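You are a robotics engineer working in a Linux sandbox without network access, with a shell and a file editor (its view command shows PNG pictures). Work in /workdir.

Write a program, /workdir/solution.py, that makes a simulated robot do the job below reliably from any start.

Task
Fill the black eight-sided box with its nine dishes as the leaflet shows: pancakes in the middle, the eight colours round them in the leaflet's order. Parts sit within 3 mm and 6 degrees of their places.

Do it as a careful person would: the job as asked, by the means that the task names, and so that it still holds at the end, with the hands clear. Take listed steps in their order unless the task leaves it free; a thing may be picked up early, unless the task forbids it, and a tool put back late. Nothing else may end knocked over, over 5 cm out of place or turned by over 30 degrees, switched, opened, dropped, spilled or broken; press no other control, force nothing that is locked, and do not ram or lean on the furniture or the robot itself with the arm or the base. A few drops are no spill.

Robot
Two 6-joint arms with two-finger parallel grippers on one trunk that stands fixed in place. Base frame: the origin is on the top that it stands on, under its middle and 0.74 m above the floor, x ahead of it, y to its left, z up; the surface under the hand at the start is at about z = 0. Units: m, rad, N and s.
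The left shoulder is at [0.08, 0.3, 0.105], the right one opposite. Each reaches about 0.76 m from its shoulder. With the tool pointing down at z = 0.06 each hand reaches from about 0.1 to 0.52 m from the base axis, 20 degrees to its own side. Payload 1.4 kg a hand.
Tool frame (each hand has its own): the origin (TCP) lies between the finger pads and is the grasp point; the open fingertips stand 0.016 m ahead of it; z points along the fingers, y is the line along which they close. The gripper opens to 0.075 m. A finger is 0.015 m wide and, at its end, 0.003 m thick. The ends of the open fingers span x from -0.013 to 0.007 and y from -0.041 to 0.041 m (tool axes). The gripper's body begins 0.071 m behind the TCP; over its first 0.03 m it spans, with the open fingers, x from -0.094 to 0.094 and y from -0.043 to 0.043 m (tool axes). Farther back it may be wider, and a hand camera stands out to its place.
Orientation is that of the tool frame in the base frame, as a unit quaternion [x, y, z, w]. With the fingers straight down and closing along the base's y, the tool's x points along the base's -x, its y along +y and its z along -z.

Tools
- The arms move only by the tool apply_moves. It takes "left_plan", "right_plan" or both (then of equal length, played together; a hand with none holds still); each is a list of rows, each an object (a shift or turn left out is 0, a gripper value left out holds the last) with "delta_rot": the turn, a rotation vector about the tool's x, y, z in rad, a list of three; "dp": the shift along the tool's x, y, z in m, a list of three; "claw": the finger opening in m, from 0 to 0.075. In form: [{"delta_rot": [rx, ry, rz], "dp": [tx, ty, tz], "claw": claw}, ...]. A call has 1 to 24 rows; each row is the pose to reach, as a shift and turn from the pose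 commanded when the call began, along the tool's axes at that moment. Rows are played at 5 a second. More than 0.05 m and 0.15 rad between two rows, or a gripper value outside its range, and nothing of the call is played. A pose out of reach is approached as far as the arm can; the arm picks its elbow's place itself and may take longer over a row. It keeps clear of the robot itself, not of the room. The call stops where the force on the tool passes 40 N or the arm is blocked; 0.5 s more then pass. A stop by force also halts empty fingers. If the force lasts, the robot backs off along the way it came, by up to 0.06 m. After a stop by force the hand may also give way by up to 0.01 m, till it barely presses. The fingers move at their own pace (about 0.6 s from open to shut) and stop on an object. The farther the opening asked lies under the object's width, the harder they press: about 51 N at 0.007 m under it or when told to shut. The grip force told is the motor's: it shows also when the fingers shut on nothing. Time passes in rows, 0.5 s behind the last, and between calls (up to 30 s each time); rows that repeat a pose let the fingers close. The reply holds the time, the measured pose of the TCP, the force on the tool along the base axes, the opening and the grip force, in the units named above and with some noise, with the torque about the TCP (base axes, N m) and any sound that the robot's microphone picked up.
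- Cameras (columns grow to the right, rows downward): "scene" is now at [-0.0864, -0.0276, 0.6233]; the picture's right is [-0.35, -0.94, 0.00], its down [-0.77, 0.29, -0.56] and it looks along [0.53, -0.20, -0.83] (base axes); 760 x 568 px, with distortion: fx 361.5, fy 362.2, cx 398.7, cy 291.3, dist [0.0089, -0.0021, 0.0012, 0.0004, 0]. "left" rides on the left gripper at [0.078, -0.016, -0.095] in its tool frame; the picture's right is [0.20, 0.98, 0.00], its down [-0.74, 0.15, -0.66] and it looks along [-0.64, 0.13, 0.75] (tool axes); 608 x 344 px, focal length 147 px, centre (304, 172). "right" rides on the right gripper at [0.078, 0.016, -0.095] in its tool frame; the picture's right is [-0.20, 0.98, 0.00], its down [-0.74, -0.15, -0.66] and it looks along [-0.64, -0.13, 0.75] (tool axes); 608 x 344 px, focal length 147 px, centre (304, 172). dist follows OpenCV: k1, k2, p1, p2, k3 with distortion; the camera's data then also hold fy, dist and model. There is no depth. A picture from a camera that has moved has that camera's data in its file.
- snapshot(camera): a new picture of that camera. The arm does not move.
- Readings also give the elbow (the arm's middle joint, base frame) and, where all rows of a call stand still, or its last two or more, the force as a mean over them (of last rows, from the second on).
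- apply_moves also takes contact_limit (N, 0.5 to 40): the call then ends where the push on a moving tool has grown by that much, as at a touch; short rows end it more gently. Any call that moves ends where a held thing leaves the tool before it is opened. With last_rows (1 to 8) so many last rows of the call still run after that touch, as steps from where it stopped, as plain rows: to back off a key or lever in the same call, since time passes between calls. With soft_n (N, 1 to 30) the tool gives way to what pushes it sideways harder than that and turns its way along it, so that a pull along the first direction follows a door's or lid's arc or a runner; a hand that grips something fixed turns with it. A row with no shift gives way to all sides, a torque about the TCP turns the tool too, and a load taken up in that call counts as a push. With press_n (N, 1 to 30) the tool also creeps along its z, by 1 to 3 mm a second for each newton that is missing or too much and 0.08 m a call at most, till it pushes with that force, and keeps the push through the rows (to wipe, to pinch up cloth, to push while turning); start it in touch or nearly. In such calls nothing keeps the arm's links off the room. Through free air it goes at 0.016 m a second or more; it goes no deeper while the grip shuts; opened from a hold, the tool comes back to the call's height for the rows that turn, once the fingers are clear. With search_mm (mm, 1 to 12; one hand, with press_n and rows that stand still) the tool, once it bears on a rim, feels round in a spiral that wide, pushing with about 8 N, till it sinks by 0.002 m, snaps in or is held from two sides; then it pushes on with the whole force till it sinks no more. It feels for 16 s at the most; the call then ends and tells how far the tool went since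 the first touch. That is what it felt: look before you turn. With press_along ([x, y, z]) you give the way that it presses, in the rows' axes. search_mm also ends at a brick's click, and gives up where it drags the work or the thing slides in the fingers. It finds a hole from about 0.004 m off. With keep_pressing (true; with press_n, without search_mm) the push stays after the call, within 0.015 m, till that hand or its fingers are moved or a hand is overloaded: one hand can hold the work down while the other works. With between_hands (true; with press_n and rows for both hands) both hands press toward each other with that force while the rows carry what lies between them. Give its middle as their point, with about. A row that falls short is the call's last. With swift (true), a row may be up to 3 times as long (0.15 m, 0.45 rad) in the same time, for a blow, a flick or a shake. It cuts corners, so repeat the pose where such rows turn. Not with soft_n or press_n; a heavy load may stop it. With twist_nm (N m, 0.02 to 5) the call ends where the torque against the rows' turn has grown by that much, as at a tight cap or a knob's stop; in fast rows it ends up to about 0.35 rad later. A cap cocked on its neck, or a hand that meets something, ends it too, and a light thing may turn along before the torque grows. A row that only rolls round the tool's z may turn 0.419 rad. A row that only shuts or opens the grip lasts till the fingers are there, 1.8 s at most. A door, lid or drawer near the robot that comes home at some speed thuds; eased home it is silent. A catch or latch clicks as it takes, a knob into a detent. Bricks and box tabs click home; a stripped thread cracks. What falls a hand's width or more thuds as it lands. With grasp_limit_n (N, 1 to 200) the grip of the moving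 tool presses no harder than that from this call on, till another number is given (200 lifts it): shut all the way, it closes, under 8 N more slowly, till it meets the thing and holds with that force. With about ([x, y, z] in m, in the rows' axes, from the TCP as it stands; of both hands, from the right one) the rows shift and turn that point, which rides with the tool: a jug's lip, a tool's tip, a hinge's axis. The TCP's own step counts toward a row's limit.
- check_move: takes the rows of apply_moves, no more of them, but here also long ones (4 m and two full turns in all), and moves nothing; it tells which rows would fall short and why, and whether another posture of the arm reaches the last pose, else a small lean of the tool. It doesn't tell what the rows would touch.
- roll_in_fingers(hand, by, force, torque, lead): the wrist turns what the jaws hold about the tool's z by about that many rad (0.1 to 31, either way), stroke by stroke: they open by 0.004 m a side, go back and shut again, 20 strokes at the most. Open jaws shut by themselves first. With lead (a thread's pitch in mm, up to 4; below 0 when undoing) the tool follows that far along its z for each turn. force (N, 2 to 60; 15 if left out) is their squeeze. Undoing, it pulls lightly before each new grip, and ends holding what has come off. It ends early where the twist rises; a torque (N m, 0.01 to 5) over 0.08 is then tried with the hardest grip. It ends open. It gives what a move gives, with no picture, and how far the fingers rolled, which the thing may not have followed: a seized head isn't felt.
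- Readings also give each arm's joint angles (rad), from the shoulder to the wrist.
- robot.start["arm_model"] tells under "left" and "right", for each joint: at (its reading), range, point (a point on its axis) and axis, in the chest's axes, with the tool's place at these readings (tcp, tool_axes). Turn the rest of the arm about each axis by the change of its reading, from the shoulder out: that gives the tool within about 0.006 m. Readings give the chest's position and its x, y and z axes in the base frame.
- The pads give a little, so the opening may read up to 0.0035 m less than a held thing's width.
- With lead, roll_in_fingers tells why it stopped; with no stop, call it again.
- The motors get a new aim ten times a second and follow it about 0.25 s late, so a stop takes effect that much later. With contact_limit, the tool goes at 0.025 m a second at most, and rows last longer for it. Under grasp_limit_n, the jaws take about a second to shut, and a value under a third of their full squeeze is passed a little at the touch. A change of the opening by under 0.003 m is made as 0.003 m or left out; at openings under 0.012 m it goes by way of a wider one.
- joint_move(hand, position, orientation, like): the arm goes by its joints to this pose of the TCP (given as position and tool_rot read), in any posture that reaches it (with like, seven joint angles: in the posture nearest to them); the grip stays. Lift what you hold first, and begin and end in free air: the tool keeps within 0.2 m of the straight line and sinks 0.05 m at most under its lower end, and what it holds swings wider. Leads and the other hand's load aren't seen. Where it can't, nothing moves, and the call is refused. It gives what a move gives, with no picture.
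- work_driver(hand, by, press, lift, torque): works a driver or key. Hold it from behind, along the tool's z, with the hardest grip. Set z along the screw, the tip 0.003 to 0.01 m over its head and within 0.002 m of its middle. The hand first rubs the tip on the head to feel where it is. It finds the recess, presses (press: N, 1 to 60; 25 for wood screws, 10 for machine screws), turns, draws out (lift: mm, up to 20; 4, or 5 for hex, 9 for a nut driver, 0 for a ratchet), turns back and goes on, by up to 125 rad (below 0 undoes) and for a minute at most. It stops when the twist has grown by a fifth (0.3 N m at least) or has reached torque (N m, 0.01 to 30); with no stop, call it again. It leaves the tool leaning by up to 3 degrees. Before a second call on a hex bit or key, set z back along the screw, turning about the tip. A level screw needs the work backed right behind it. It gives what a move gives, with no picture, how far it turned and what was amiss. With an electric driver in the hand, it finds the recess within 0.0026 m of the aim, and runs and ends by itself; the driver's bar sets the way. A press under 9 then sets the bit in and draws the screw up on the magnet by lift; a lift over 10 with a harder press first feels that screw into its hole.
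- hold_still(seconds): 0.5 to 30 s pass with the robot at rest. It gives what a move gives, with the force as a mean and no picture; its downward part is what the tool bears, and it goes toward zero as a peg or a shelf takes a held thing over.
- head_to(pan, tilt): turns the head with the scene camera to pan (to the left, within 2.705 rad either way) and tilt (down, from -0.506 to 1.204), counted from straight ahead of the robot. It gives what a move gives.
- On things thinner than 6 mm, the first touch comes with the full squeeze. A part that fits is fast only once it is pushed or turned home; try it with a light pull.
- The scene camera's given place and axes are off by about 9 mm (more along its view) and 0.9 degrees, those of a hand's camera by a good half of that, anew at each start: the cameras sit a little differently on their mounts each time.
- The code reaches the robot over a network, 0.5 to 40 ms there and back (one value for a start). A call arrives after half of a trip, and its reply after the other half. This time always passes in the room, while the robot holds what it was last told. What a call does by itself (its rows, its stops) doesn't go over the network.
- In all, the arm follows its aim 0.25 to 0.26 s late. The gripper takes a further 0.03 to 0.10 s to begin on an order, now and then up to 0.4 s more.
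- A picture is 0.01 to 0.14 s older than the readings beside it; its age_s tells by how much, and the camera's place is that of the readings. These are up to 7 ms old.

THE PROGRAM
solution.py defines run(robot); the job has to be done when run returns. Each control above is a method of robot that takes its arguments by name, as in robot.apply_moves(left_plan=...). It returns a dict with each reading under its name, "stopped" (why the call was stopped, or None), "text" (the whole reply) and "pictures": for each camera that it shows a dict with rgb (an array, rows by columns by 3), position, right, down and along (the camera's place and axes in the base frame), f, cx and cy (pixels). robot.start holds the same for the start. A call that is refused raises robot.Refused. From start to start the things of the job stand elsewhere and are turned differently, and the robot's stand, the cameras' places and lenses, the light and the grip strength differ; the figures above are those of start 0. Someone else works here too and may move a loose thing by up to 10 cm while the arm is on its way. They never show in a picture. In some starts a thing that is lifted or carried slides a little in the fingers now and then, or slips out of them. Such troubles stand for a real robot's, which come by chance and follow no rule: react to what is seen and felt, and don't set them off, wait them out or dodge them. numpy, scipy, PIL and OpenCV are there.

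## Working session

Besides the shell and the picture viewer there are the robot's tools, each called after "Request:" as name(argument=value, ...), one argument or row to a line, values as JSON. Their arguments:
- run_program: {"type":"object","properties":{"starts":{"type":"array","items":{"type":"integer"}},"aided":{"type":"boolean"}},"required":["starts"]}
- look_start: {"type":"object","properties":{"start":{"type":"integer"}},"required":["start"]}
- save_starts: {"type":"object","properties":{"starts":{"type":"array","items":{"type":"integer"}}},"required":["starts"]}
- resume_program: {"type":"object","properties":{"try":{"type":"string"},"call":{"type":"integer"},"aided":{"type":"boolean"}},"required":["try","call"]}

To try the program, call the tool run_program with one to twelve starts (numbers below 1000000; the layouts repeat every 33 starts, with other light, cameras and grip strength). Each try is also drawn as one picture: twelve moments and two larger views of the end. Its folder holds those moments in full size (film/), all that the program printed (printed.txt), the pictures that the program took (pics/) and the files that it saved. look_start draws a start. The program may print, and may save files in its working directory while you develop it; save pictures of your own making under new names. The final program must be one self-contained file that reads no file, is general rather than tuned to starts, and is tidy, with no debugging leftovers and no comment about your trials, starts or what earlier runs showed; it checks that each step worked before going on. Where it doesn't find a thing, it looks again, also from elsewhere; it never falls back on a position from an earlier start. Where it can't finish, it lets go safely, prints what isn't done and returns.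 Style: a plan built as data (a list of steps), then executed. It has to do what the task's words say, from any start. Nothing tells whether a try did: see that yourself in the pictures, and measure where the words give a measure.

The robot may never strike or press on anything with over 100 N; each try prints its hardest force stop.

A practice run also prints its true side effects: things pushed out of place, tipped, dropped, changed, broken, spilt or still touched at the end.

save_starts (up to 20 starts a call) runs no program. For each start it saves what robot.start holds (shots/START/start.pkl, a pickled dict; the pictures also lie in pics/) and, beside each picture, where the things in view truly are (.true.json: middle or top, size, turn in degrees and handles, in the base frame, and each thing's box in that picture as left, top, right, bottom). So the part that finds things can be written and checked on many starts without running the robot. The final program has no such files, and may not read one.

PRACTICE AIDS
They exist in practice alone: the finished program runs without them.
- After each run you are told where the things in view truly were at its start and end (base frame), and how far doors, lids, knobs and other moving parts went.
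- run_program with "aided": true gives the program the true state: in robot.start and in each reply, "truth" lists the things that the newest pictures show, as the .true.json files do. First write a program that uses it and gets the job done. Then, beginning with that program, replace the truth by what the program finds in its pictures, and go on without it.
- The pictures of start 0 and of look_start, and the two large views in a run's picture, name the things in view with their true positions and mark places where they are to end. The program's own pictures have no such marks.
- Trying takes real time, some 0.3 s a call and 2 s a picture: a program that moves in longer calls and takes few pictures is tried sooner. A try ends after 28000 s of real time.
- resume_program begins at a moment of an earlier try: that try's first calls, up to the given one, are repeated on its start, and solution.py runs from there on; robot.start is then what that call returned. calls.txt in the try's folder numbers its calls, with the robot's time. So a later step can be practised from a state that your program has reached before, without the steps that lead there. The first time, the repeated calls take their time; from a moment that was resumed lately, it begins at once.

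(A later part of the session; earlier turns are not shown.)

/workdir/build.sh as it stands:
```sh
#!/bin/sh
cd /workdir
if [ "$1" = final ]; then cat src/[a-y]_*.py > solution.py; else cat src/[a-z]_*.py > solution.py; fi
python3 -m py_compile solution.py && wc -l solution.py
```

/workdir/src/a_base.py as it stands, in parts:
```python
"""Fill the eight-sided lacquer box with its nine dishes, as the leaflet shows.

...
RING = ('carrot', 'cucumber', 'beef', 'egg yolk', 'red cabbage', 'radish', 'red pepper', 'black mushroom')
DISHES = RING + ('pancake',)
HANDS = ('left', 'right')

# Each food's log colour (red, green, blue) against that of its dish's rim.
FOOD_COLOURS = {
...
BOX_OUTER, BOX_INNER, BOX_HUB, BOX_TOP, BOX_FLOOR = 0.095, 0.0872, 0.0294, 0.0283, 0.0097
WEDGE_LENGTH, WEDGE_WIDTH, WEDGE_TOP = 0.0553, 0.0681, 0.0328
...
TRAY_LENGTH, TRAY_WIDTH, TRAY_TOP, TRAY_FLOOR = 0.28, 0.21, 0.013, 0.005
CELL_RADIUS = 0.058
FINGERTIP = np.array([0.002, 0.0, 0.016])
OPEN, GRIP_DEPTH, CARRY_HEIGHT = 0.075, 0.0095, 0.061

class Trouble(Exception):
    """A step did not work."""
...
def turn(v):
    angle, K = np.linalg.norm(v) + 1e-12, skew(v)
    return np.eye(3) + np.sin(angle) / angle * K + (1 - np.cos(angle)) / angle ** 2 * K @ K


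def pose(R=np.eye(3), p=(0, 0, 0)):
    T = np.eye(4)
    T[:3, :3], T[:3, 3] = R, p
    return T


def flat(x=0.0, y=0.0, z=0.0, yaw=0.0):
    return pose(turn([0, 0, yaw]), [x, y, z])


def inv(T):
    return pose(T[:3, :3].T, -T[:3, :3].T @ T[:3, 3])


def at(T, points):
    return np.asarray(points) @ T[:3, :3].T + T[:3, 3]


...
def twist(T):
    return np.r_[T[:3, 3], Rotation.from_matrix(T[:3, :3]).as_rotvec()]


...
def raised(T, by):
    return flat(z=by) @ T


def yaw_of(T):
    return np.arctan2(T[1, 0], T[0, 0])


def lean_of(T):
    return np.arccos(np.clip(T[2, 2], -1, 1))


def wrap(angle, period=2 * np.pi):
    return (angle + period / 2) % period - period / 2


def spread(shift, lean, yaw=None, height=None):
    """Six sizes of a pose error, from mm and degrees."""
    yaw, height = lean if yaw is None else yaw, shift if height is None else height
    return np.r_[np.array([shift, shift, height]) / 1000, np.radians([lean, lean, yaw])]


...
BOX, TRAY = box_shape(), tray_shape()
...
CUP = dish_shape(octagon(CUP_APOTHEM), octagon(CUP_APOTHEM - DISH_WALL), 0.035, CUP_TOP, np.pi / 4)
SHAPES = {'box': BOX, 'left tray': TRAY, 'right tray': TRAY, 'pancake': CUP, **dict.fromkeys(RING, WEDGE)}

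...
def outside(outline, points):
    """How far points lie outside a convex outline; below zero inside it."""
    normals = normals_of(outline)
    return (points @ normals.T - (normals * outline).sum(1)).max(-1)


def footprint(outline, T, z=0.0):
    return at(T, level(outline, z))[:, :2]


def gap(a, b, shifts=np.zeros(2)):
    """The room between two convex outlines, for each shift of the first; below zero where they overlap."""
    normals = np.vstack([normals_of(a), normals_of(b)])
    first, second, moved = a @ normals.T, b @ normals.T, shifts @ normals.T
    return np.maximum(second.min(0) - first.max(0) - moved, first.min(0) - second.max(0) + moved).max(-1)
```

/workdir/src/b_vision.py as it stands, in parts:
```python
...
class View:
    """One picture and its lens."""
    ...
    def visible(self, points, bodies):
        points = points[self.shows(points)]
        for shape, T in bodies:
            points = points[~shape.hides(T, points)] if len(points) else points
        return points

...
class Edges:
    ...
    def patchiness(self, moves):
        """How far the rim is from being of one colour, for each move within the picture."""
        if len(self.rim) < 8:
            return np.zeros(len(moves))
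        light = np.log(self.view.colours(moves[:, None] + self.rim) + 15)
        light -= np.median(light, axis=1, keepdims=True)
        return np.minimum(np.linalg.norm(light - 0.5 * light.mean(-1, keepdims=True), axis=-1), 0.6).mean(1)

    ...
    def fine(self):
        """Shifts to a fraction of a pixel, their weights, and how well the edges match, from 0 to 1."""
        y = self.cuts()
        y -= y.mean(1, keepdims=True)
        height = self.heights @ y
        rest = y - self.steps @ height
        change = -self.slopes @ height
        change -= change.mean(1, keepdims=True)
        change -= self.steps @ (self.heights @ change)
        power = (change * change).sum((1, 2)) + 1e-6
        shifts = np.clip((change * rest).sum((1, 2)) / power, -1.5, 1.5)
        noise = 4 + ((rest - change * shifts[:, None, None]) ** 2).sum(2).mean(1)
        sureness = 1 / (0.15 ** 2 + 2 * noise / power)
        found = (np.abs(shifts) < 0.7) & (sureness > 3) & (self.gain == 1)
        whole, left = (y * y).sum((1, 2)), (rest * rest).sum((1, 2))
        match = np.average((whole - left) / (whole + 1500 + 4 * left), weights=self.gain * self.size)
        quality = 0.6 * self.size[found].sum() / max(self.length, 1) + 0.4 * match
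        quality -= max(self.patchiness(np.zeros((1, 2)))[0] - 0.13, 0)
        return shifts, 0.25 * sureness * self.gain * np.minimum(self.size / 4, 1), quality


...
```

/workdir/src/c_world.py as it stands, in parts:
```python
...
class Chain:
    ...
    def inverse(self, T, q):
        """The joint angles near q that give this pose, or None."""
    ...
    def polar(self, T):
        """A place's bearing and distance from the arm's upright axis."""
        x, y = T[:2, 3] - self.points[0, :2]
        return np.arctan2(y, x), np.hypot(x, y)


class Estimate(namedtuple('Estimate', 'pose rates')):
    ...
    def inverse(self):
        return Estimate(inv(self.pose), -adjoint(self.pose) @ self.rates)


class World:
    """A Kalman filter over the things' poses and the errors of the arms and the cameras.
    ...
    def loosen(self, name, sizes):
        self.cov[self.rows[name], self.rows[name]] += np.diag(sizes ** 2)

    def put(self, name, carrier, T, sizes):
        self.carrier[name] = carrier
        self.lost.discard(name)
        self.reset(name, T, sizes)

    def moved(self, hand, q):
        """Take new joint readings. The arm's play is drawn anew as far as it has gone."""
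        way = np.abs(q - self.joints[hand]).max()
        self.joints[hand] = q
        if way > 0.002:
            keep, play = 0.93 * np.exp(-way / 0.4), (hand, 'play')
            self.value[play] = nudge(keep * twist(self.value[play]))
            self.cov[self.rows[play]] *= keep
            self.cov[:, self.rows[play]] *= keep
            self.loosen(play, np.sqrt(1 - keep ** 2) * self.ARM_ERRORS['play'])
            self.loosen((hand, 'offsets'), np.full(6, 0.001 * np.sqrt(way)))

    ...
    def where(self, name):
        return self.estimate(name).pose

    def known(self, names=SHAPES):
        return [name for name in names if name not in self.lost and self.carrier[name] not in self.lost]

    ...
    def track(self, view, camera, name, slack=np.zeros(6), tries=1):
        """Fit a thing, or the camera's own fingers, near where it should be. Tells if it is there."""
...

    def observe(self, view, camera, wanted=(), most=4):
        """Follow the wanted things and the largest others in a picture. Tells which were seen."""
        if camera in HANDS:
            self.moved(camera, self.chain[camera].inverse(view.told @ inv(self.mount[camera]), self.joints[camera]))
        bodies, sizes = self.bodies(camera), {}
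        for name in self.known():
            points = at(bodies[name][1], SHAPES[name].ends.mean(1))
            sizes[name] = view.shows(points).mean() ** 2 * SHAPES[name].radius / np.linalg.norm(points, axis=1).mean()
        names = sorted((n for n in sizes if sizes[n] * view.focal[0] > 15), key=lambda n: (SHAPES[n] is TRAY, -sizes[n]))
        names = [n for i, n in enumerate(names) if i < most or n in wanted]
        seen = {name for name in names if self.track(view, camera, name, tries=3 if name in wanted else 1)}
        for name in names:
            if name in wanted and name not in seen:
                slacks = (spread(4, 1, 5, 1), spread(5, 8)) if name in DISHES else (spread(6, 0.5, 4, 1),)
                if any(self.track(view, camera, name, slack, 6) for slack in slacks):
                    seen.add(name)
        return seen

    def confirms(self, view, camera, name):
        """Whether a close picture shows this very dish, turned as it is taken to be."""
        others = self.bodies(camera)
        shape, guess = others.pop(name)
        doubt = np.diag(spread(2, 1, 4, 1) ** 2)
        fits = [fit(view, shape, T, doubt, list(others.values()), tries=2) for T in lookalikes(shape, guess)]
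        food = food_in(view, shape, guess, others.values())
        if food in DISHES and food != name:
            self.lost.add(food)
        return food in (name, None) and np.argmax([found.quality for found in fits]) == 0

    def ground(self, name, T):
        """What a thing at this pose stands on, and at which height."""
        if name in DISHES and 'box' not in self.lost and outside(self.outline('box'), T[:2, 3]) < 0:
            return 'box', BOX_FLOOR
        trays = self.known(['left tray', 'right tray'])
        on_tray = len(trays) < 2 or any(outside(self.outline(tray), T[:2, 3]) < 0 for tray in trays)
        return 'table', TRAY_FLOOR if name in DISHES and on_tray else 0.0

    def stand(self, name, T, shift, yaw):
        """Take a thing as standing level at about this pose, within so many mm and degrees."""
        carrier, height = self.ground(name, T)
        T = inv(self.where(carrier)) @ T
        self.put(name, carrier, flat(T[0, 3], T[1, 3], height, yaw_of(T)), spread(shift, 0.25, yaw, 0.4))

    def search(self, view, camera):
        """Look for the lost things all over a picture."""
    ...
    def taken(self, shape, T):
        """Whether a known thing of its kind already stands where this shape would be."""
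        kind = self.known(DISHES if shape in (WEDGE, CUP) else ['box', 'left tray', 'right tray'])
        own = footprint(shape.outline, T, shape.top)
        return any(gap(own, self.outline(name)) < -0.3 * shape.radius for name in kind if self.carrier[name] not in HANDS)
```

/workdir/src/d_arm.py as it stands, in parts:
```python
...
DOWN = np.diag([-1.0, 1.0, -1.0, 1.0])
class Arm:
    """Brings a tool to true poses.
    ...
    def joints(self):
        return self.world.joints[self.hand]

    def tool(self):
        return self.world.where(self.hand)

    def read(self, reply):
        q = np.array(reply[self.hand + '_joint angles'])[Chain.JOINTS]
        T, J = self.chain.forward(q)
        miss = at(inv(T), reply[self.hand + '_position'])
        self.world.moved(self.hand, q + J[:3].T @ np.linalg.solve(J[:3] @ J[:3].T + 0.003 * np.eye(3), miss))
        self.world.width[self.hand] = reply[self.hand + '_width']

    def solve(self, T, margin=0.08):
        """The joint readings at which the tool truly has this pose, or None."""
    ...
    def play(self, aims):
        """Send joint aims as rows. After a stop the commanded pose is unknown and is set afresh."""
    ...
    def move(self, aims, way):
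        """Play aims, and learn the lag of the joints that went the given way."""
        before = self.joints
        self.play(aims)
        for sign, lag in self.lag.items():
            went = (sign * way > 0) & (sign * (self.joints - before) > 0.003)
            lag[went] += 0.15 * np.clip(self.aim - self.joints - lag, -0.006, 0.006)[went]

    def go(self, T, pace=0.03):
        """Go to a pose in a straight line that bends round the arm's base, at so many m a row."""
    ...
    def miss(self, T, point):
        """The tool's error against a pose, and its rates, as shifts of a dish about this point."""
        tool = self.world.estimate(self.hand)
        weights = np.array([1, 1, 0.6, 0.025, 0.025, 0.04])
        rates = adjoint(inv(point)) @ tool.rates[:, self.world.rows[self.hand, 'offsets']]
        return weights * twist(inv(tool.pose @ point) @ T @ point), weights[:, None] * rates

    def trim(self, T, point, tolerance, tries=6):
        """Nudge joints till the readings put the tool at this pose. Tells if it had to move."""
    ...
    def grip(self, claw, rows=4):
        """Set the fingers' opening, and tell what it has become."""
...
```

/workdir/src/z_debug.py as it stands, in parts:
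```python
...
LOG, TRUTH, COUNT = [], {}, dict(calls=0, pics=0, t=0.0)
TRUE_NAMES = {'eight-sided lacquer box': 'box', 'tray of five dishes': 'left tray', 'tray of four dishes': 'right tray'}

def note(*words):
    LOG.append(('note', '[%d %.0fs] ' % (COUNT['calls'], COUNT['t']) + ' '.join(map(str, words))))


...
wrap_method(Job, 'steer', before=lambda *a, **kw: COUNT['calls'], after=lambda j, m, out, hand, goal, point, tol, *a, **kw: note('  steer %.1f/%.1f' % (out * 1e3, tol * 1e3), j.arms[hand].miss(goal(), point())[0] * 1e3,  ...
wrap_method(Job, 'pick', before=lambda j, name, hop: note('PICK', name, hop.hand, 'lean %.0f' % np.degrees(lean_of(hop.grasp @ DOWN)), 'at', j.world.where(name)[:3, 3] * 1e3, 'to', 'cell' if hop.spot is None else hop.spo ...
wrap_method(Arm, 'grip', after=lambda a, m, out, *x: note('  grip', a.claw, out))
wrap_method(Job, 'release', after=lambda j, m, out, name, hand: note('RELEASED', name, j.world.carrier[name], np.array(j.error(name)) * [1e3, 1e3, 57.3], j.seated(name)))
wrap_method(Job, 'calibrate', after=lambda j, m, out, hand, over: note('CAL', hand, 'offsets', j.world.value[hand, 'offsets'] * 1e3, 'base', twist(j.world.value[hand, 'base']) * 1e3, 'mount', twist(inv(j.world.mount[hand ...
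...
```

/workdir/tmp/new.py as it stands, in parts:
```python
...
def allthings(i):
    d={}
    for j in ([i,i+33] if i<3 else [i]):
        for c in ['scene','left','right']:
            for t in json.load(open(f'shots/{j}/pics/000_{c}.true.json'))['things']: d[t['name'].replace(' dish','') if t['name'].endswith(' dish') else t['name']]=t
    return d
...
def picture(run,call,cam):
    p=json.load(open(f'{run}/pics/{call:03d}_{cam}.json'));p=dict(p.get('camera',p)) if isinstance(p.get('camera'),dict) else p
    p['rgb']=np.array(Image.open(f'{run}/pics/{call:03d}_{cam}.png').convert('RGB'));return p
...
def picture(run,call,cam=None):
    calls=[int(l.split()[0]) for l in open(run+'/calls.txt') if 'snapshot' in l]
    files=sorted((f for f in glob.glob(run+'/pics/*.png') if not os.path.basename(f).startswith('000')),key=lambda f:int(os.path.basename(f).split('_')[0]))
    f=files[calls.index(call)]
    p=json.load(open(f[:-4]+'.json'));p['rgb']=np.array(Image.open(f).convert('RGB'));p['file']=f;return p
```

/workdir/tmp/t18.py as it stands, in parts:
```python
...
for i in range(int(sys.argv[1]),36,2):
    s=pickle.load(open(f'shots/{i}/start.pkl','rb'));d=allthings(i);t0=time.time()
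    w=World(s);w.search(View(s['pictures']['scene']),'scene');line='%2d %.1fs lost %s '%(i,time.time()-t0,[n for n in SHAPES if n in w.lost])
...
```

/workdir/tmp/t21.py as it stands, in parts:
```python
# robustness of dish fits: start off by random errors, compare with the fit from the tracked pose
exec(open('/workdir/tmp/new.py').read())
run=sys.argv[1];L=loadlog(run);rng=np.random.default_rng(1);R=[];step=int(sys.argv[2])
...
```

```bash
cd /workdir; python3 - <<'E'
import re
def sub(path, a, b, n=1):
    s=open(path).read(); assert s.count(a)>=1, (path,a); open(path,'w').write(s.replace(a,b) if n==0 else s.replace(a,b,n))
sub('src/b_vision.py',"quality -= max(self.patchiness(np.zeros((1, 2)))[0] - 0.13, 0)","quality -= max(self.patchiness(np.zeros((1, 2)))[0] - 0.18, 0)")
# observe
s=open('src/c_world.py').read()
a=s.index("    def observe(");b=s.index("    def confirms(")
s=s[:a]+'''    def observe(self, view, camera, wanted=(), most=4):
        """Follow the wanted things and the largest others in a picture. Tells which were seen.

        A thing that should be in plain view of a hand's camera and is not there counts as lost.
        """
        if camera in HANDS:
            self.moved(camera, self.chain[camera].inverse(view.told @ inv(self.mount[camera]), self.joints[camera]))
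        bodies, share, size = self.bodies(camera), {}, {}
        for name in self.known():
            shape, T = bodies[name]
            points = at(T, shape.ends[shape.gain == 1].mean(1))
            others = [body for n, body in bodies.items() if n != name]
            share[name] = len(view.visible(points, others)) / len(points)
            size[name] = share[name] * view.focal[0] * shape.radius / np.linalg.norm(points, axis=1).mean()
        names = [n for n in size if size[n] > 13 and share[n] > 0.25]
        names.sort(key=lambda n: (SHAPES[n] is TRAY, -size[n]))
        names = [n for i, n in enumerate(names) if i < most or n in wanted]
        seen = {name for name in names if self.track(view, camera, name, tries=3 if name in wanted else 1)}
        for name in names:
            plain = camera in HANDS and share[name] > (0.85 if name in DISHES else 0.5) and size[name] > 22
            if name not in seen and name in self.known() and (name in wanted or plain):
                slacks = (spread(4, 1, 5, 1), spread(5, 8)) if name in DISHES else (spread(6, 0.5, 4, 1),)
                if any(self.track(view, camera, name, slack, 6) for slack in slacks):
                    seen.add(name)
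                elif plain and self.carrier[name] == 'table':
                    self.lose(name)
        return seen

'''+s[b:]
s=s.replace('''    def moved(self, hand, q):''','''    def lose(self, *names):
        """Forget where things are, and what stands in them."""
        self.lost |= {*names, *(rider for rider, carrier in self.carrier.items() if carrier in names)}

    def moved(self, hand, q):''')
s=s.replace("return [name for name in names if name not in self.lost and self.carrier[name] not in self.lost]","return [name for name in names if name not in self.lost]")
s=s.replace("            self.lost.add(food)\n","            self.lose(food)\n")
open('src/c_world.py','w').write(s)
sub('src/d_arm.py','''        before = self.joints
        self.play(aims)
''','''        before = self.joints
        self.play(aims + aims[-1:] * 2)
''')
E
cat > src/e_job.py <<'E'
# ---------------------------------------------------------------- the job

# The leaflet's steps. The dishes of one step may go in any order.
PLAN = [
    ('survey', ()),
    ('fill', ('red pepper', 'red cabbage', 'beef', 'carrot')),
    ('fill', ('black mushroom', 'radish', 'egg yolk', 'cucumber')),
    ('check', RING),
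    ('fill', ('pancake',)),
    ('check', DISHES),
]

# Places to look from, and to wait at: bearing and distance from the arm's base, and the hand's roll.
OUTLOOKS = [(-35, 0.27, 0), (-10, 0.3, 80), (20, 0.26, 0), (55, 0.28, 0), (35, 0.33, -80), (-50, 0.3, -60)]
REST = {'left': (10, 0.3, 0), 'right': (-25, 0.28, 0)}


@lru_cache(maxsize=None)
def grasps(shape):
    """Tool poses in a dish's frame that close across two parallel walls, the upright ones first."""
    yaws = np.arange(0, 2 * np.pi, min(shape.period, np.pi)) + np.pi / 2
    return [flat(z=shape.top - GRIP_DEPTH, yaw=yaw) @ DOWN @ pose(turn([0, -tilt, 0])) @ flat(*-FINGERTIP)
            for tilt in np.radians([0, 8, 15]) for yaw in yaws]


def finger_prints(tool, claw, top):
    """The outlines of both fingers as far as they reach below this height."""
    rise = np.clip(top - at(tool, FINGERTIP)[2], 0, 0.03)
    back, thick = -0.0035 - rise, 0.003 + 0.18 * rise
    corners = np.array([[0.0075, 0], [0.0075, thick], [back, thick], [back, 0]]) + [0, claw / 2]
    return [footprint(corners * [1, side], tool, FINGERTIP[2] - rise / 2) for side in (1, -1)]


def carried(T):
    return raised(T, CARRY_HEIGHT - min(T[2, 3], CARRY_HEIGHT - 0.02))


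class Planner:
    """Chooses how to take each dish and where to put it."""

    def __init__(self, world, arms):
        self.world, self.arms = world, arms

    def first_cell(self):
        """Which cell is the carrot's: the far one, unless the dishes in the box say otherwise."""
        votes = [0]
        for index, name in enumerate(RING):
            if name in self.world.known() and self.world.carrier[name] == 'box':
                T = self.world.value[name]
                cell = round(yaw_of(T) / BOX.period)
                if np.linalg.norm((inv(flat(yaw=cell * BOX.period)) @ T)[:2, 3] - [CELL_RADIUS, 0]) < 0.006:
                    votes.append((cell + index) % 8)
        return np.bincount(votes + votes[1:]).argmax()

    def cell(self, name, out=0.0):
        """A dish's place in the table's frame, or a place so much farther out."""
        floor = self.world.where('box') @ flat(z=BOX_FLOOR)
        if name == 'pancake':
            return floor
        return floor @ flat(yaw=(self.first_cell() - RING.index(name)) * BOX.period) @ flat(CELL_RADIUS + out)

    def error(self, name):
        """How far a dish is from its place: level shift, height, and turn."""
        off = inv(self.cell(name)) @ self.world.where(name)
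        return np.hypot(*off[:2, 3]), abs(off[2, 3]), max(abs(wrap(yaw_of(off), SHAPES[name].period)), lean_of(off))

    def seated(self, name):
        if name not in self.world.known() or self.world.carrier[name] != 'box':
            return False
        return np.all(self.error(name) < np.array([0.002, 0.002, np.radians(4)]))

    def obstacles(self, name):
        """The outlines and heights of the box and of the standing dishes other than this one."""
        names = [n for n in self.world.known(('box',) + DISHES) if n != name and self.world.carrier[n] not in HANDS]
        return [(self.world.outline(n), self.world.where(n)[2, 3] + SHAPES[n].top) for n in names]

    @staticmethod
    def opening(tool, obstacles):
        """The widest opening at which the fingers stand clear of the obstacles, or None."""
        near = [(o, top) for o, top in obstacles
                if top > at(tool, FINGERTIP)[2] - 0.001 and outside(o, tool[:2, 3]) < 0.07]
        for claw, room in ((OPEN, 0.004), (0.069, 0.003), (0.064, 0.001)):
            if all(gap(finger, o) > room for o, top in near for finger in finger_prints(tool, claw, top)):
                return claw
        return None

    def feasible(self, hand, T, grasp, obstacles, margin=0.08):
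        """Whether a hand can take or leave a dish at this pose with this grasp."""
        reaches = all(self.arms[hand].solve(place @ grasp, margin) is not None for place in (carried(T), T))
        return reaches and self.opening(T @ grasp, obstacles) is not None

    def strain(self, hand, tool):
        """Orders grasps by their lean, and then by the wrist's roll."""
        roll = wrap(self.arms[hand].chain.polar(tool)[0] - yaw_of(tool @ DOWN))
        return 30 * lean_of(tool @ DOWN) + abs(roll)

    def seating(self, name, grasp, margin=0.08):
        """The turn about the upright with which the right hand can seat a dish held so, or None."""
        cell, obstacles = self.cell(name), self.obstacles(name)
        turns = [flat(yaw=yaw) for yaw in np.arange(0, 2 * np.pi - 0.01, SHAPES[name].period)]
        turns.sort(key=lambda T: self.strain('right', cell @ T @ grasp))
        return next((T for T in turns if self.feasible('right', cell @ T, grasp, obstacles, margin)), None)

    def spots(self, name):
        """Free poses for a dish on the trays: roomy ones near it and well in reach come first."""
        shape, here, obstacles, found = SHAPES[name], self.world.where(name), self.obstacles(name), []
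        for tray in self.world.known(TRAYS):
            grid = footprint(np.mgrid[-0.12:0.121:0.008, -0.08:0.081:0.008].reshape(2, -1).T, self.world.where(tray))
            stretch = np.linalg.norm(grid - self.arms['right'].chain.points[0, :2], axis=1)
            effort = np.linalg.norm(grid - here[:2, 3], axis=1) + 3 * np.maximum(np.abs(stretch - 0.27) - 0.1, 0)
            effort += 2 * np.maximum(grid[:, 0] - self.world.where(tray)[0, 3] - 0.04, 0)
            for yaw in np.arange(0, shape.period, np.pi / 12):
                own = footprint(shape.outline, flat(yaw=yaw))
                room = -outside(self.world.outline(tray), grid[:, None] + own).max(1) - 0.008
                for outline, _ in obstacles:
                    room = np.minimum(room, gap(own, outline, grid))
                cost = effort - 20 * np.minimum(room, 0.014)
                found += [(cost[i], *grid[i], yaw) for i in np.nonzero((room > 0.005) & (stretch < 0.46))[0]]
        return (flat(x, y, TRAY_FLOOR, yaw) for _, x, y, yaw in sorted(found))

    def stopovers(self, name):
        """The spots from which the right hand can take a dish on to its cell."""
        obstacles = self.obstacles(name)
        onward = [g for g in grasps(SHAPES[name]) if self.seating(name, g) is not None]
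        return (spot for spot in (self.spots(name) if onward else ())
                if any(self.strain('right', spot @ g) < 1.8 and self.feasible('right', spot, g, obstacles) for g in onward))

    def takes(self, name, hand):
        """The grasps with which a hand can take a dish where it is, the easiest first."""
        obstacles, here = self.obstacles(name), self.world.where(name)
        found = [g for g in grasps(SHAPES[name]) if self.feasible(hand, here, g, obstacles)]
        return sorted(found, key=lambda g: self.strain(hand, here @ g))

    def direct(self, name):
        """A hand and a grasp that take a dish straight to its cell, or None."""
        return next((('right', g) for g in self.takes(name, 'right') if self.seating(name, g) is not None), None)

    def relay(self, name):
        """A hand and a grasp that take a dish to a stopover, or None."""
        obstacles = self.obstacles(name)
        for hand in reversed(HANDS):
            takes = self.takes(name, hand)
            for spot in self.stopovers(name) if takes else ():
                for grasp in takes:
                    if self.feasible(hand, spot, grasp, obstacles):
                        return hand, grasp
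        return None

    def spot_for(self, name, hand, grasp):
        """Where to put down a dish that is held so: at a stopover if there is one."""
        obstacles = self.obstacles(name)
        spots = itertools.chain(self.stopovers(name), self.spots(name))
        return next((spot for spot in spots if self.feasible(hand, spot, grasp, obstacles, 0.05)), None)


class Job:
    def __init__(self, robot):
        self.robot, self.world = robot, World(robot.start)
        self.arms = {hand: Arm(robot, self.world, hand) for hand in HANDS}
        self.planner = Planner(self.world, self.arms)
        self.calibrated, self.view = set(), None

    # ---- moving about

    def outlook(self, hand, bearing, distance, roll, height=0.125):
        """A pose high over the table, leaning as little as the arm allows."""
        arm = self.arms[hand]
        frame = flat(*arm.chain.points[0, :2], 0, np.radians(bearing)) @ flat(distance, 0, height)
        poses = (frame @ pose(turn([0, -lean, 0])) @ flat(yaw=np.radians(roll)) @ DOWN for lean in (0, 0.15, 0.3, 0.45))
        return next(T for T in poses if arm.solve(T) is not None)

    def overlook(self, hand, name, aside=0.0, out=0.0, roll=0.0):
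        """Bring a hand high over a thing."""
        bearing, distance = self.arms[hand].chain.polar(self.world.where(name))
        self.travel(hand, self.outlook(hand, np.degrees(bearing) + aside, np.clip(distance + out, 0.22, 0.36), roll))

    def held(self, hand):
        return next((name for name in self.world.known(DISHES) if self.world.carrier[name] == hand), None)

    def rise(self, hand):
        """Lift the fingers, and what they hold, straight up over the dishes."""
        arm, name = self.arms[hand], self.held(hand)
        low = self.world.where(name)[2, 3] if name else at(arm.tool(), FINGERTIP)[2] - 0.02
        if low < CARRY_HEIGHT - 0.008:
            poses = (raised(arm.tool(), share * (CARRY_HEIGHT - low)) for share in (1, 0.85, 0.7, 0.5))
            arm.go(next((T for T in poses if arm.solve(T, 0.02) is not None), arm.tool()), 0.012)

    def travel(self, hand, T):
        """Go over the dishes to a pose, with the other hand out of the way."""
        other = HANDS[hand == 'left']
        if np.linalg.norm(self.arms[other].tool()[:2, 3] - T[:2, 3]) < 0.3:
            self.rest(other)
        self.rise(hand)
        self.arms[hand].go(T)

    def rest(self, hand):
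        self.rise(hand)
        self.arms[hand].go(self.outlook(hand, *REST[hand]))

    # ---- looking

    def look(self, camera, *wanted, most=4):
        self.view = View(self.robot.snapshot(camera=camera)['pictures'][camera])
        return self.world.observe(self.view, camera, wanted, most)

    def watch(self, hand, *wanted, most=4):
        """Take a picture that has to show the wanted things."""
        unseen = set(wanted) - self.look(hand, *wanted, most=most)
        if unseen:
            self.world.lose(*(name for name in unseen if self.world.carrier[name] not in HANDS))
            raise Trouble('lost sight of: ' + ', '.join(sorted(unseen)))

    def scan(self, hand, *wanted):
        """Watch the wanted things, and see that what stands round them is still there."""
        before = set(self.world.lost)
        self.watch(hand, *wanted, most=len(SHAPES))
        if self.world.lost - before:
            self.world.search(self.view, hand)

    def calibrate(self, hand, over):
        """Learn the errors of an arm and its camera from views of the fingers and of known things."""
        for aside, out, roll, claw in ((0, 0.03, 0, OPEN), (10, -0.03, 70, 0.055), (-10, 0.03, -70, 0.03), (0, 0, 0, OPEN)):
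            self.arms[hand].claw = claw
            self.overlook(hand, over, aside, out, roll)
            view = View(self.robot.snapshot(camera=hand)['pictures'][hand])
            fingers = self.world.track(view, hand, hand, tries=8)
            if self.world.observe(view, hand, ('box', over), most=6) and fingers:
                self.calibrated.add(hand)
        if hand not in self.calibrated:
            raise Trouble(f'the {hand} camera shows nothing known')

    def find(self, *names):
        """Search for lost things from where the hands are, from above, and then from place to place."""
        def missing_after(camera):
            if self.world.lost & set(names):
                self.look(camera)
                self.world.search(self.view, camera)
            return self.world.lost & set(names)

        if 'right' in self.calibrated and self.world.lost & set(names):
            self.rise('right')
            missing_after('right')
        for place in OUTLOOKS:
            if missing_after('scene'):
                self.travel('right', self.outlook('right', *place))
                if 'right' in self.calibrated:
                    missing_after('right')
        return not self.world.lost & set(names)

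    def require(self, *names):
        if not self.find(*names):
            raise Trouble('cannot find: ' + ', '.join(sorted(self.world.lost & set(names))))

    # ---- handling a dish

    def steer(self, hand, goal, point, tolerance, wanted, pace=0.006, rounds=4):
        """Bring the tool to a pose that is reckoned anew from each picture. Tells the last error."""
        arm = self.arms[hand]
        arm.go(goal(), pace)
        error = np.linalg.norm(arm.miss(goal(), point())[0])
        for _ in range(rounds):
            if error < 0.005:
                arm.trim(goal(), point(), 0.8 * tolerance)
            self.watch(hand, *wanted)
            error = np.linalg.norm(arm.miss(goal(), point())[0])
            if not tolerance < error < 0.005:
                break
        return error

    def pick(self, name, hand, grasp):
        arm, world, planner = self.arms[hand], self.world, self.planner
        arm.claw = planner.opening(world.where(name) @ grasp, planner.obstacles(name))
        self.travel(hand, carried(world.where(name)) @ grasp)
        planned = world.where(name)
        self.scan(hand, name)
        if not world.confirms(self.view, hand, name):
            world.lose(name)
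            raise Trouble(f'the {name} is not where it was')
        if np.any(np.abs(twist(inv(planned) @ world.where(name))) > spread(8, 8)):
            raise Trouble(f'the {name} has moved')
        claw = planner.opening(world.where(name) @ grasp, planner.obstacles(name))
        if claw is None:
            raise Trouble(f'no room for the fingers at the {name}')
        arm.claw, room = claw, (claw - WEDGE_LENGTH) / 2
        for height, tolerance in ((GRIP_DEPTH + 0.007, 0.35 * room), (0.0, 0.0014)):
            error = self.steer(hand, lambda: raised(world.where(name), height) @ grasp, lambda: inv(grasp),
                               tolerance, [name], 0.012)
            if error > max(0.7 * room, 0.003):
                raise Trouble(f'the fingers did not get round the {name}')
        width = arm.grip(SHUT, 5)
        if abs(width - HOLDING) > 0.004:
            arm.grip(claw)
            raise Trouble(f'the grip on the {name} reads {width * 1000:.0f} mm')
        T = inv(arm.tool()) @ world.where(name)
        world.put(name, hand, pose(inv(grasp)[:3, :3], [T[0, 3], 0, T[2, 3]]), spread(1.5, 2))
        self.rise(hand)
        self.watch(hand, name)

    def lower(self, name, hand, target, stages):
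        """Carry the held dish over a target and let it down by stages: height, way outwards, tolerance."""
        world = self.world
        wanted = [name, 'box'] if world.ground(name, target(0))[0] == 'box' else [name]
        self.travel(hand, carried(target(stages[0][1])) @ inv(world.value[name]))
        self.scan(hand, *wanted)
        own = footprint(SHAPES[name].outline, target(0), SHAPES[name].top)
        for other in world.known(DISHES):
            if other != name and gap(own, world.outline(other)) < -0.003:
                raise Trouble(f'the {other} is in the way of the {name}')
        for height, out, tolerance in stages:
            world.loosen(name, spread(0.2, 0.4))
            error = self.steer(hand, lambda: raised(target(out), height) @ inv(world.value[name]),
                               lambda: world.value[name], tolerance, wanted, rounds=4 if height > 0.005 else 2)
            if error > max(2 * tolerance, 0.0025):
                raise Trouble(f'the {name} does not go down')

    def release(self, name, hand):
        arm, world = self.arms[hand], self.world
        T = world.where(name)
        arm.grip(0.065)
        world.stand(name, T, 1, 1.5)
        self.rise(hand)
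        if world.carrier[name] == 'box':
            world.loosen('box', spread(0.5, 0, 0.4, 0))
        self.watch(hand, name)

    def set_aside(self, name, hand):
        spot = self.planner.spot_for(name, hand, inv(self.world.value[name]))
        if spot is None:
            raise Trouble(f'no room to put down the {name}')
        self.lower(name, hand, lambda out: spot, [(0.012, 0, 0.002), (0.001, 0, 0.0015)])
        self.release(name, hand)

    def deliver(self, name, hand):
        """Seat the held dish, or put it down where it can be taken in a way that allows that."""
        turned = self.planner.seating(name, inv(self.world.value[name]), 0.04) if hand == 'right' else None
        if turned is None:
            return self.set_aside(name, hand)
        stages = [(WEDGE_TOP + 0.002, 0.003, 0.0012), (BOX_TOP - BOX_FLOOR + 0.001, -0.0004, 0.001), (0.0013, 0, 0.0012)]
        self.lower(name, hand, lambda out: self.planner.cell(name, out) @ turned, stages)
        return self.release(name, hand)

    def advance(self, names):
        """Take the next step towards the box with one of these dishes."""
        self.require('box')
        for hand in HANDS:
            if self.held(hand):
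                return self.deliver(self.held(hand), hand)
        self.require(*names)
        self.find(*(name for name in self.world.lost if name in self.world.value))
        waiting = [name for name in names if not self.planner.seated(name)]
        moves = ((name, choose(name)) for choose in (self.planner.direct, self.planner.relay) for name in waiting)
        for name, (hand, grasp) in (move for move in moves if move[1]):
            return self.pick(name, hand, grasp) if hand in self.calibrated else self.calibrate(hand, name)
        if waiting:
            raise Trouble('no way to the box for: ' + ', '.join(waiting))

    def recover(self):
        """Note what the fingers have lost, and lift both hands clear."""
        for hand, arm in self.arms.items():
            name = self.held(hand)
            if name and arm.grip(SHUT) < HOLDING - 0.008:
                self.world.lose(name)
                arm.claw = 0.065
            self.rise(hand)

    # ---- the plan's steps

    def survey(self, _):
        self.require('box')
        self.calibrate('right', 'box')
        self.find(*SHAPES)

    def fill(self, names):
        setbacks = 0
        for _ in range(16 * len(names)):
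            if all(self.planner.seated(name) for name in names):
                return
            try:
                self.advance(names)
            except (Trouble, self.robot.Refused):
                setbacks += 1
                if setbacks > 8:
                    raise
                self.recover()
        raise Trouble('too many tries')

    def check(self, names):
        """Look at the whole box afresh, and put right what is not in its place."""
        self.require('box')
        self.overlook('right', 'box')
        for name in self.world.known(names):
            self.world.loosen(name, spread(1, 0.5, 1.5, 0.3))
        self.world.lose(*set(names) - self.look('right', 'box', *names))
        self.fill(names)


def run(robot):
    job = Job(robot)
    for step, names in PLAN:
        getattr(job, step)(names)
    job.rest('right')
E
python3 - <<'E'
def sub(path, a, b):
    s=open(path).read(); assert a in s, (path,a); open(path,'w').write(s.replace(a,b))
sub('src/a_base.py',"HANDS = ('left', 'right')\n","HANDS = ('left', 'right')\nTRAYS = ('left tray', 'right tray')\n")
sub('src/a_base.py',"OPEN, GRIP_DEPTH, CARRY_HEIGHT = 0.075, 0.0095, 0.061","OPEN, HOLDING, SHUT = 0.075, 0.054, 0.04\nGRIP_DEPTH, CARRY_HEIGHT = 0.0095, 0.061")
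sub('src/a_base.py',"CELL_RADIUS = 0.058\n","CELL_RADIUS = 0.0581\n")
sub('src/c_world.py',"self.known(['left tray', 'right tray'])","self.known(TRAYS)")
sub('src/c_world.py',"['box', 'left tray', 'right tray']","('box',) + TRAYS")
sub('src/z_debug.py',"before=lambda j, name, hop: note('PICK', name, hop.hand, 'lean %.0f' % np.degrees(lean_of(hop.grasp @ DOWN)), 'at', j.world.where(name)[:3, 3] * 1e3, 'to', 'cell' if hop.spot is None else hop.spot[:2, 3] * 1e3))",
"before=lambda j, name, hand, grasp: note('PICK', name, hand, 'lean %.0f' % np.degrees(lean_of(grasp @ DOWN)), 'at', j.world.where(name)[:3, 3] * 1e3))\nwrap_method(Job, 'lower', before=lambda j, name, hand, target, stages: note('LOWER', name, j.world.ground(name, target(0))[0], target(0)[:2, 3] * 1e3, 'in hand', twist(inv(grasps(SHAPES[name])[0]) @ inv(j.world.value[name]))[:3] * 1e3, 'lean %.1f' % np.degrees(lean_of(j.world.value[name] @ DOWN))))\nwrap_method(World, 'lose', before=lambda w, *names: names and note('  LOSE', names))")
sub('src/z_debug.py',"np.array(j.error(name)) * [1e3, 1e3, 57.3], j.seated(name)","np.array(j.planner.error(name)) * [1e3, 1e3, 57.3], j.planner.seated(name)")
E
./build.sh
cat > tmp/t22.py <<'E'
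# planning on all layouts with true poses
exec(open('/workdir/tmp/new.py').read())
TN={'eight-sided lacquer box': 'box', 'tray of five dishes': 'left tray', 'tray of four dishes': 'right tray'}
class R: pass
tot=[]
for i in range(33):
    r=R();r.start=pickle.load(open(f'shots/{i}/start.pkl','rb'));j=Job(r);w=j.world;P=j.planner;th=allthings(i)
    for n,t in sorted(th.items(),key=lambda x:x[0] not in TN):
        n=TN.get(n,n)
        if n in SHAPES:
            y=np.radians(t['yaw']+90); y=wrap(y,np.pi/4) if n=='box' else y
            w.put(n,'table',flat(*t['centre'][:2],TRAY_FLOOR if n in DISHES else 0,y),spread(1,1))
    out=[];t0=time.time()
    for step,names in PLAN:
        if step!='fill': continue
        for _ in range(20):
            waiting=[n for n in w.known(names) if not P.seated(n)]
            if not waiting: break
            mv=next(((n,m) for ch in (P.direct,P.relay) for n in waiting for m in [ch(n)] if m),None)
            if mv is None: out.append('FAIL '+str(waiting));break
            n,(h,g)=mv
            w.put(n,h,inv(w.where(h))@w.where(n),spread(1,1))
            T=P.seating(n,g,0.04) if h=='right' else None
            T=P.cell(n)@T if T is not None else P.spot_for(n,h,g)
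            w.stand(n,T,1,1);out.append(n[-3:]+('' if w.carrier[n]=='box' else '*'+h[0])+('%.0f'%np.degrees(lean_of(g@DOWN)) if lean_of(g@DOWN)>.01 else ''))
    print(i,sorted(w.lost),' '.join(out),'%.0fs'%(time.time()-t0))
E
export OMP_NUM_THREADS=1; python3 tmp/t22.py
```

```text
1464 solution.py
0 [] per age eef rot oom olk8 ish*r ish ber*r ber ake15 1s
1 [] per age rot eef*r eef oom ish*r8 ish olk*l olk ber*r ber ake15 2s
2 [] per eef rot age oom15 ber ish*r8 ish olk*l olk ake*l ake 3s
3 [] per age eef rot oom olk8 ish*r ish ber*r ber ake8 2s
4 ['red cabbage'] per eef rot oom ish*r ish olk*r15 olk ber*r ber ake 3s
5 [] per age rot eef*r eef oom olk8 ish*r ish ber*r ber ake15 3s
6 [] per rot age eef*r eef oom15 ish*r8 ish olk*l olk ber*r ber ake15 3s
7 [] per age rot eef*r eef oom ish*r ish olk*r15 olk ber*r ber ake*l ake 2s
8 [] per age eef rot oom ish*l8 ish olk*l olk ber*r ber ake*l15 ake 2s
9 [] per age eef rot oom*l oom ish*r8 ish olk*l olk ber*r ber ake15 2s
10 [] per age eef rot oom ish*r8 ish olk*l olk ber*r ber ake*l8 ake 3s
11 [] per age eef rot oom olk8 ish*r ish ber*r ber ake15 1s
12 ['red cabbage'] per rot eef*r eef oom ish8 olk8 ber*r ber ake*l ake 3s
13 [] per eef rot age*r age oom*l oom ish*l8 ish olk*l olk ber*r ber ake15 5s
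14 [] per8 age rot eef*r eef oom8 ish*r ish olk*r15 olk ber*r ber ake15 3s
15 [] per eef rot age oom ish8 olk*l olk ber*r ber ake*l ake 3s
16 [] per age eef rot oom ish*l ish olk*r8 olk ber*r ber ake 2s
17 ['red cabbage'] per eef rot oom8 olk15 ish*r ish ber*r ber ake 1s
18 [] per age eef rot oom15 olk15 ish*r8 ish ber*r ber ake*l ake 2s
19 [] per age rot eef*r eef oom ish*r ish olk*r8 olk ber*r ber ake 2s
20 [] rot per*r per age eef*r eef oom ber ish*r8 ish olk*l olk ake15 2s
21 [] per age eef rot ish*r15 ish olk*l olk ber*r8 ber oom*l oom ake*l ake 105s
22 [] per age rot eef*r eef ber oom*l oom ish*r8 ish olk*l olk ake15 2s
23 [] per age eef rot oom ish*r8 ish olk*r15 olk ber*r ber ake*l ake 2s
24 [] per age eef rot oom olk ish*r ish ber*r ber ake 2s
25 [] per eef rot age*r age oom15 ish olk15 ber ake*l ake 1s
26 [] per age eef rot oom ish*r ish olk*r8 olk ber*r ber ake15 2s
27 [] per eef rot age oom ish*r8 ish olk*l olk ber*r ber ake*l8 ake 3s
28 [] age eef rot per*r per oom15 ish*r8 ish olk*l olk ber*r ber ake*l8 ake 4s
29 [] per8 age eef rot oom ish*r ish olk*l olk ber*r ber ake8 3s
30 [] per age eef rot oom*l oom ish*r8 ish olk*l olk ber*l8 ber ake15 3s
31 [] per8 age rot eef*r eef oom ish*r ish olk*r8 olk ber*r ber ake*l ake 4s
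32 [] per age rot eef*r eef oom ish*r8 ish olk*l olk ber*r ber ake*l ake 4s
```

```bash
cd /workdir; python3 - <<'E'
def sub(path, a, b):
    s=open(path).read(); assert a in s, (path,a); open(path,'w').write(s.replace(a,b))
sub('src/e_job.py',"        return (flat(x, y, TRAY_FLOOR, yaw) for _, x, y, yaw in sorted(found))","        found.sort()\n        return (flat(x, y, TRAY_FLOOR, yaw) for _, x, y, yaw in found[:300] + found[300::11])")
E
./build.sh
```

```text
1465 solution.py
```

Request:
run_program(
  starts=[0,1,3],
  aided=true,
)

```text
start 0: the program ran to its end; ended at 618 s after 282 calls; force stops 0; side effects: none; picture: runs/007_start0/film.png
truly, at the start (base frame, m): eight-sided lacquer box middle [0.296, -0.201, 0.015], turned -9.0 degrees; carrot dish middle [0.333, -0.412, 0.022], turned 175.0 degrees; cucumber dish middle [0.173, -0.014, 0.022], turned 82.0 degrees; beef dish middle [0.193, -0.528, 0.022], turned 95.0 degrees; egg yolk dish middle [0.255, 0.085, 0.022], turned 7.0 degrees; red cabbage dish middle [0.205, -0.426, 0.022], turned -76.0 degrees; radish dish middle [0.258, -0.011, 0.022], turned -93.0 degrees; red pepper dish middle [0.328, -0.523, 0.022], turned -1.0 degrees; black mushroom dish middle [0.17, 0.082, 0.022], turned 177.0 degrees; pancake dish middle [0.344, 0.04, 0.029], turned -76.0 degrees; tray of four dishes middle [0.27, -0.478, 0.007], turned -86.0 degrees; patchwork cloth middle [0.275, -0.789, 0.025], its own corners [[0.284, -0.803, 0.005], [0.268, -0.901, 0.008], [0.266, -0.769, 0.062], [0.23, -0.703, 0.006]], 15% lying open; tray of five dishes middle [0.256, 0.037, 0.007], turned -88.0 degrees; flat bamboo basket middle [0.255, -0.795, 0.018], turned -90.0 degrees; platter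 leaflet middle [0.538, -0.199, 0.133], turned -90.0 degrees
truly, at the end (base frame, m): eight-sided lacquer box middle [0.296, -0.201, 0.015], turned -9.0 degrees; carrot dish middle [0.354, -0.21, 0.026], turned -99.0 degrees; cucumber dish middle [0.33, -0.248, 0.026], turned -144.0 degrees; beef dish middle [0.286, -0.259, 0.026], turned 172.0 degrees; egg yolk dish middle [0.249, -0.235, 0.026], turned 126.0 degrees; red cabbage dish middle [0.239, -0.192, 0.026], turned 81.0 degrees; radish dish middle [0.258, -0.011, 0.022], turned -93.0 degrees; red pepper dish middle [0.305, -0.142, 0.026], turned -9.0 degrees; black mushroom dish middle [0.343, -0.166, 0.026], turned -54.0 degrees; pancake dish middle [0.344, 0.04, 0.029], turned -76.0 degrees; platter leaflet middle [0.538, -0.199, 0.133], turned -90.0 degrees; tray of four dishes middle [0.27, -0.478, 0.007], turned -86.0 degrees; tray of five dishes middle [0.256, 0.037, 0.007], turned -88.0 degrees
Traceback (most recent call last):
  File "solution.py", line 1459, in run
    plain_run(Spy(robot))
    ~~~~~~~~~^^^^^^^^^^^^
  File "solution.py", line 1366, in run
    getattr(job, step)(names)
    ~~~~~~~~~~~~~~~~~~^^^^^^^
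  File "solution.py", line 1345, in fill
    self.advance(names)
    ~~~~~~~~~~~~^^^^^^^
  File "solution.py", line 1321, in advance
    raise Trouble('no way to the box for: ' + ', '.join(waiting))
<run_path>.Trouble: no way to the box for: radish

{'calls': 282, 'pics': 108, 't': 617.9} real 621 cpu 201 troubles 9

start 1: the program ran to its end; ended at 723 s after 435 calls; force stops 0; side effects: platter cucumber is still touched; picture: runs/007_start1/film.png
truly, at the start (base frame, m): eight-sided lacquer box middle [0.295, -0.17, 0.015], turned -90.0 degrees; carrot dish middle [0.41, -0.383, 0.022], turned -108.0 degrees; cucumber dish middle [0.231, 0.009, 0.022], turned 80.0 degrees; beef dish middle [0.204, -0.478, 0.022], turned -47.0 degrees; egg yolk dish middle [0.315, 0.106, 0.022], turned 5.0 degrees; red cabbage dish middle [0.292, -0.36, 0.022], turned -17.0 degrees; radish dish middle [0.315, 0.01, 0.022], turned -95.0 degrees; red pepper dish middle [0.367, -0.479, 0.022], turned -10.0 degrees; black mushroom dish middle [0.23, 0.106, 0.022], turned 175.0 degrees; pancake dish middle [0.412, 0.002, 0.029], turned -150.0 degrees; tray of four dishes middle [0.316, -0.426, 0.007], turned -95.0 degrees; platter leaflet middle [0.582, -0.169, 0.133], turned -91.0 degrees; tray of five dishes middle [0.315, 0.058, 0.007], turned -90.0 degrees
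truly, at the end (base frame, m): eight-sided lacquer box middle [0.295, -0.17, 0.015], turned -90.0 degrees; carrot dish middle [0.353, -0.17, 0.026], turned -91.0 degrees; cucumber dish middle [0.229, 0.009, 0.076], turned -44.0 degrees; beef dish middle [0.295, -0.228, 0.026], turned -180.0 degrees; egg yolk dish middle [0.254, -0.211, 0.026], turned 135.0 degrees; red cabbage dish middle [0.237, -0.17, 0.026], turned 90.0 degrees; radish dish middle [0.253, -0.129, 0.026], turned 45.0 degrees; red pepper dish middle [0.294, -0.111, 0.026], turned 0.0 degrees; black mushroom dish middle [0.336, -0.128, 0.026], turned -45.0 degrees; pancake dish middle [0.412, 0.002, 0.029], turned -150.0 degrees; tray of five dishes middle [0.315, 0.058, 0.007], turned -90.0 degrees; platter leaflet middle [0.582, -0.169, 0.133], turned -91.0 degrees
out: spot, [(0.012, 0, 0.002), (0.001, 0, 0.0015)])
    ~~~~~~~~~~^^^^^^^^^^^^^^^^^^^^^^^^^^^^^^^^^^^^^^^^^^^^^^^^^^^^^^^^^^^^^^^^^^^^^^^
  File "solution.py", line 1405, in outer
    out = inner(self, *a, **kw)
  File "solution.py", line 1270, in lower
    self.scan(hand, *wanted)
    ~~~~~~~~~^^^^^^^^^^^^^^^
  File "solution.py", line 1182, in scan
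    self.watch(hand, *wanted, most=len(SHAPES))
    ~~~~~~~~~~^^^^^^^^^^^^^^^^^^^^^^^^^^^^^^^^^
  File "solution.py", line 1177, in watch
    raise Trouble('lost sight of: ' + ', '.join(sorted(unseen)))
<run_path>.Trouble: lost sight of: cucumber

{'calls': 435, 'pics': 142, 't': 723.5} real 682 cpu 144 troubles 10

start 3: the program ran to its end; ended at 365 s after 208 calls; force stops 0; side effects: platter cabbage is still touched; picture: runs/007_start3/film.png
truly, at the start (base frame, m): eight-sided lacquer box middle [0.245, -0.22, 0.015], turned -90.0 degrees; carrot dish middle [0.325, -0.412, 0.022], turned -80.0 degrees; cucumber dish middle [0.179, -0.038, 0.022], turned 84.0 degrees; beef dish middle [0.228, -0.527, 0.022], turned 170.0 degrees; egg yolk dish middle [0.256, 0.064, 0.022], turned 9.0 degrees; red cabbage dish middle [0.221, -0.4, 0.022], turned -148.0 degrees; radish dish middle [0.263, -0.032, 0.022], turned -91.0 degrees; red pepper dish middle [0.325, -0.508, 0.022], turned -5.0 degrees; black mushroom dish middle [0.172, 0.058, 0.022], turned 179.0 degrees; pancake dish middle [0.348, 0.023, 0.029], turned -74.0 degrees; tray of four dishes middle [0.27, -0.46, 0.007], turned -90.0 degrees; patchwork cloth middle [0.275, -0.789, 0.025], its own corners [[0.284, -0.803, 0.005], [0.268, -0.901, 0.008], [0.266, -0.769, 0.062], [0.23, -0.703, 0.006]], 15% lying open; flat bamboo basket middle [0.255, -0.795, 0.018], turned -90.0 degrees; tray of five dishes middle [0.26, 0.016, 0.007], turned -86.0 degrees
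truly, at the end (base frame, m): eight-sided lacquer box middle [0.245, -0.22, 0.015], turned -90.0 degrees; carrot dish middle [0.325, -0.412, 0.022], turned -80.0 degrees; cucumber dish middle [0.179, -0.038, 0.022], turned 84.0 degrees; beef dish middle [0.228, -0.527, 0.022], turned 170.0 degrees; egg yolk dish middle [0.256, 0.064, 0.022], turned 9.0 degrees; red cabbage dish middle [0.187, -0.219, 0.045], turned 90.0 degrees; radish dish middle [0.263, -0.032, 0.022], turned -91.0 degrees; red pepper dish middle [0.245, -0.161, 0.026], turned 1.0 degrees; black mushroom dish middle [0.172, 0.058, 0.022], turned 179.0 degrees; pancake dish middle [0.348, 0.023, 0.029], turned -74.0 degrees; tray of five dishes middle [0.26, 0.016, 0.007], turned -86.0 degrees; tray of four dishes middle [0.27, -0.46, 0.007], turned -90.0 degrees; platter leaflet middle [0.538, -0.142, 0.133], turned -87.0 degrees

    out = inner(self, *a, **kw)
  File "solution.py", line 1277, in lower
    error = self.steer(hand, lambda: raised(target(out), height) @ inv(world.value[name]),
                       lambda: world.value[name], tolerance, wanted, rounds=4 if height > 0.005 else 2)
  File "solution.py", line 1405, in outer
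    out = inner(self, *a, **kw)
  File "solution.py", line 1230, in steer
    self.watch(hand, *wanted)
    ~~~~~~~~~~^^^^^^^^^^^^^^^
  File "solution.py", line 1177, in watch
    raise Trouble('lost sight of: ' + ', '.join(sorted(unseen)))
<run_path>.Trouble: lost sight of: red cabbage

{'calls': 208, 'pics': 66, 't': 365.1} real 393 cpu 104 troubles 9
```

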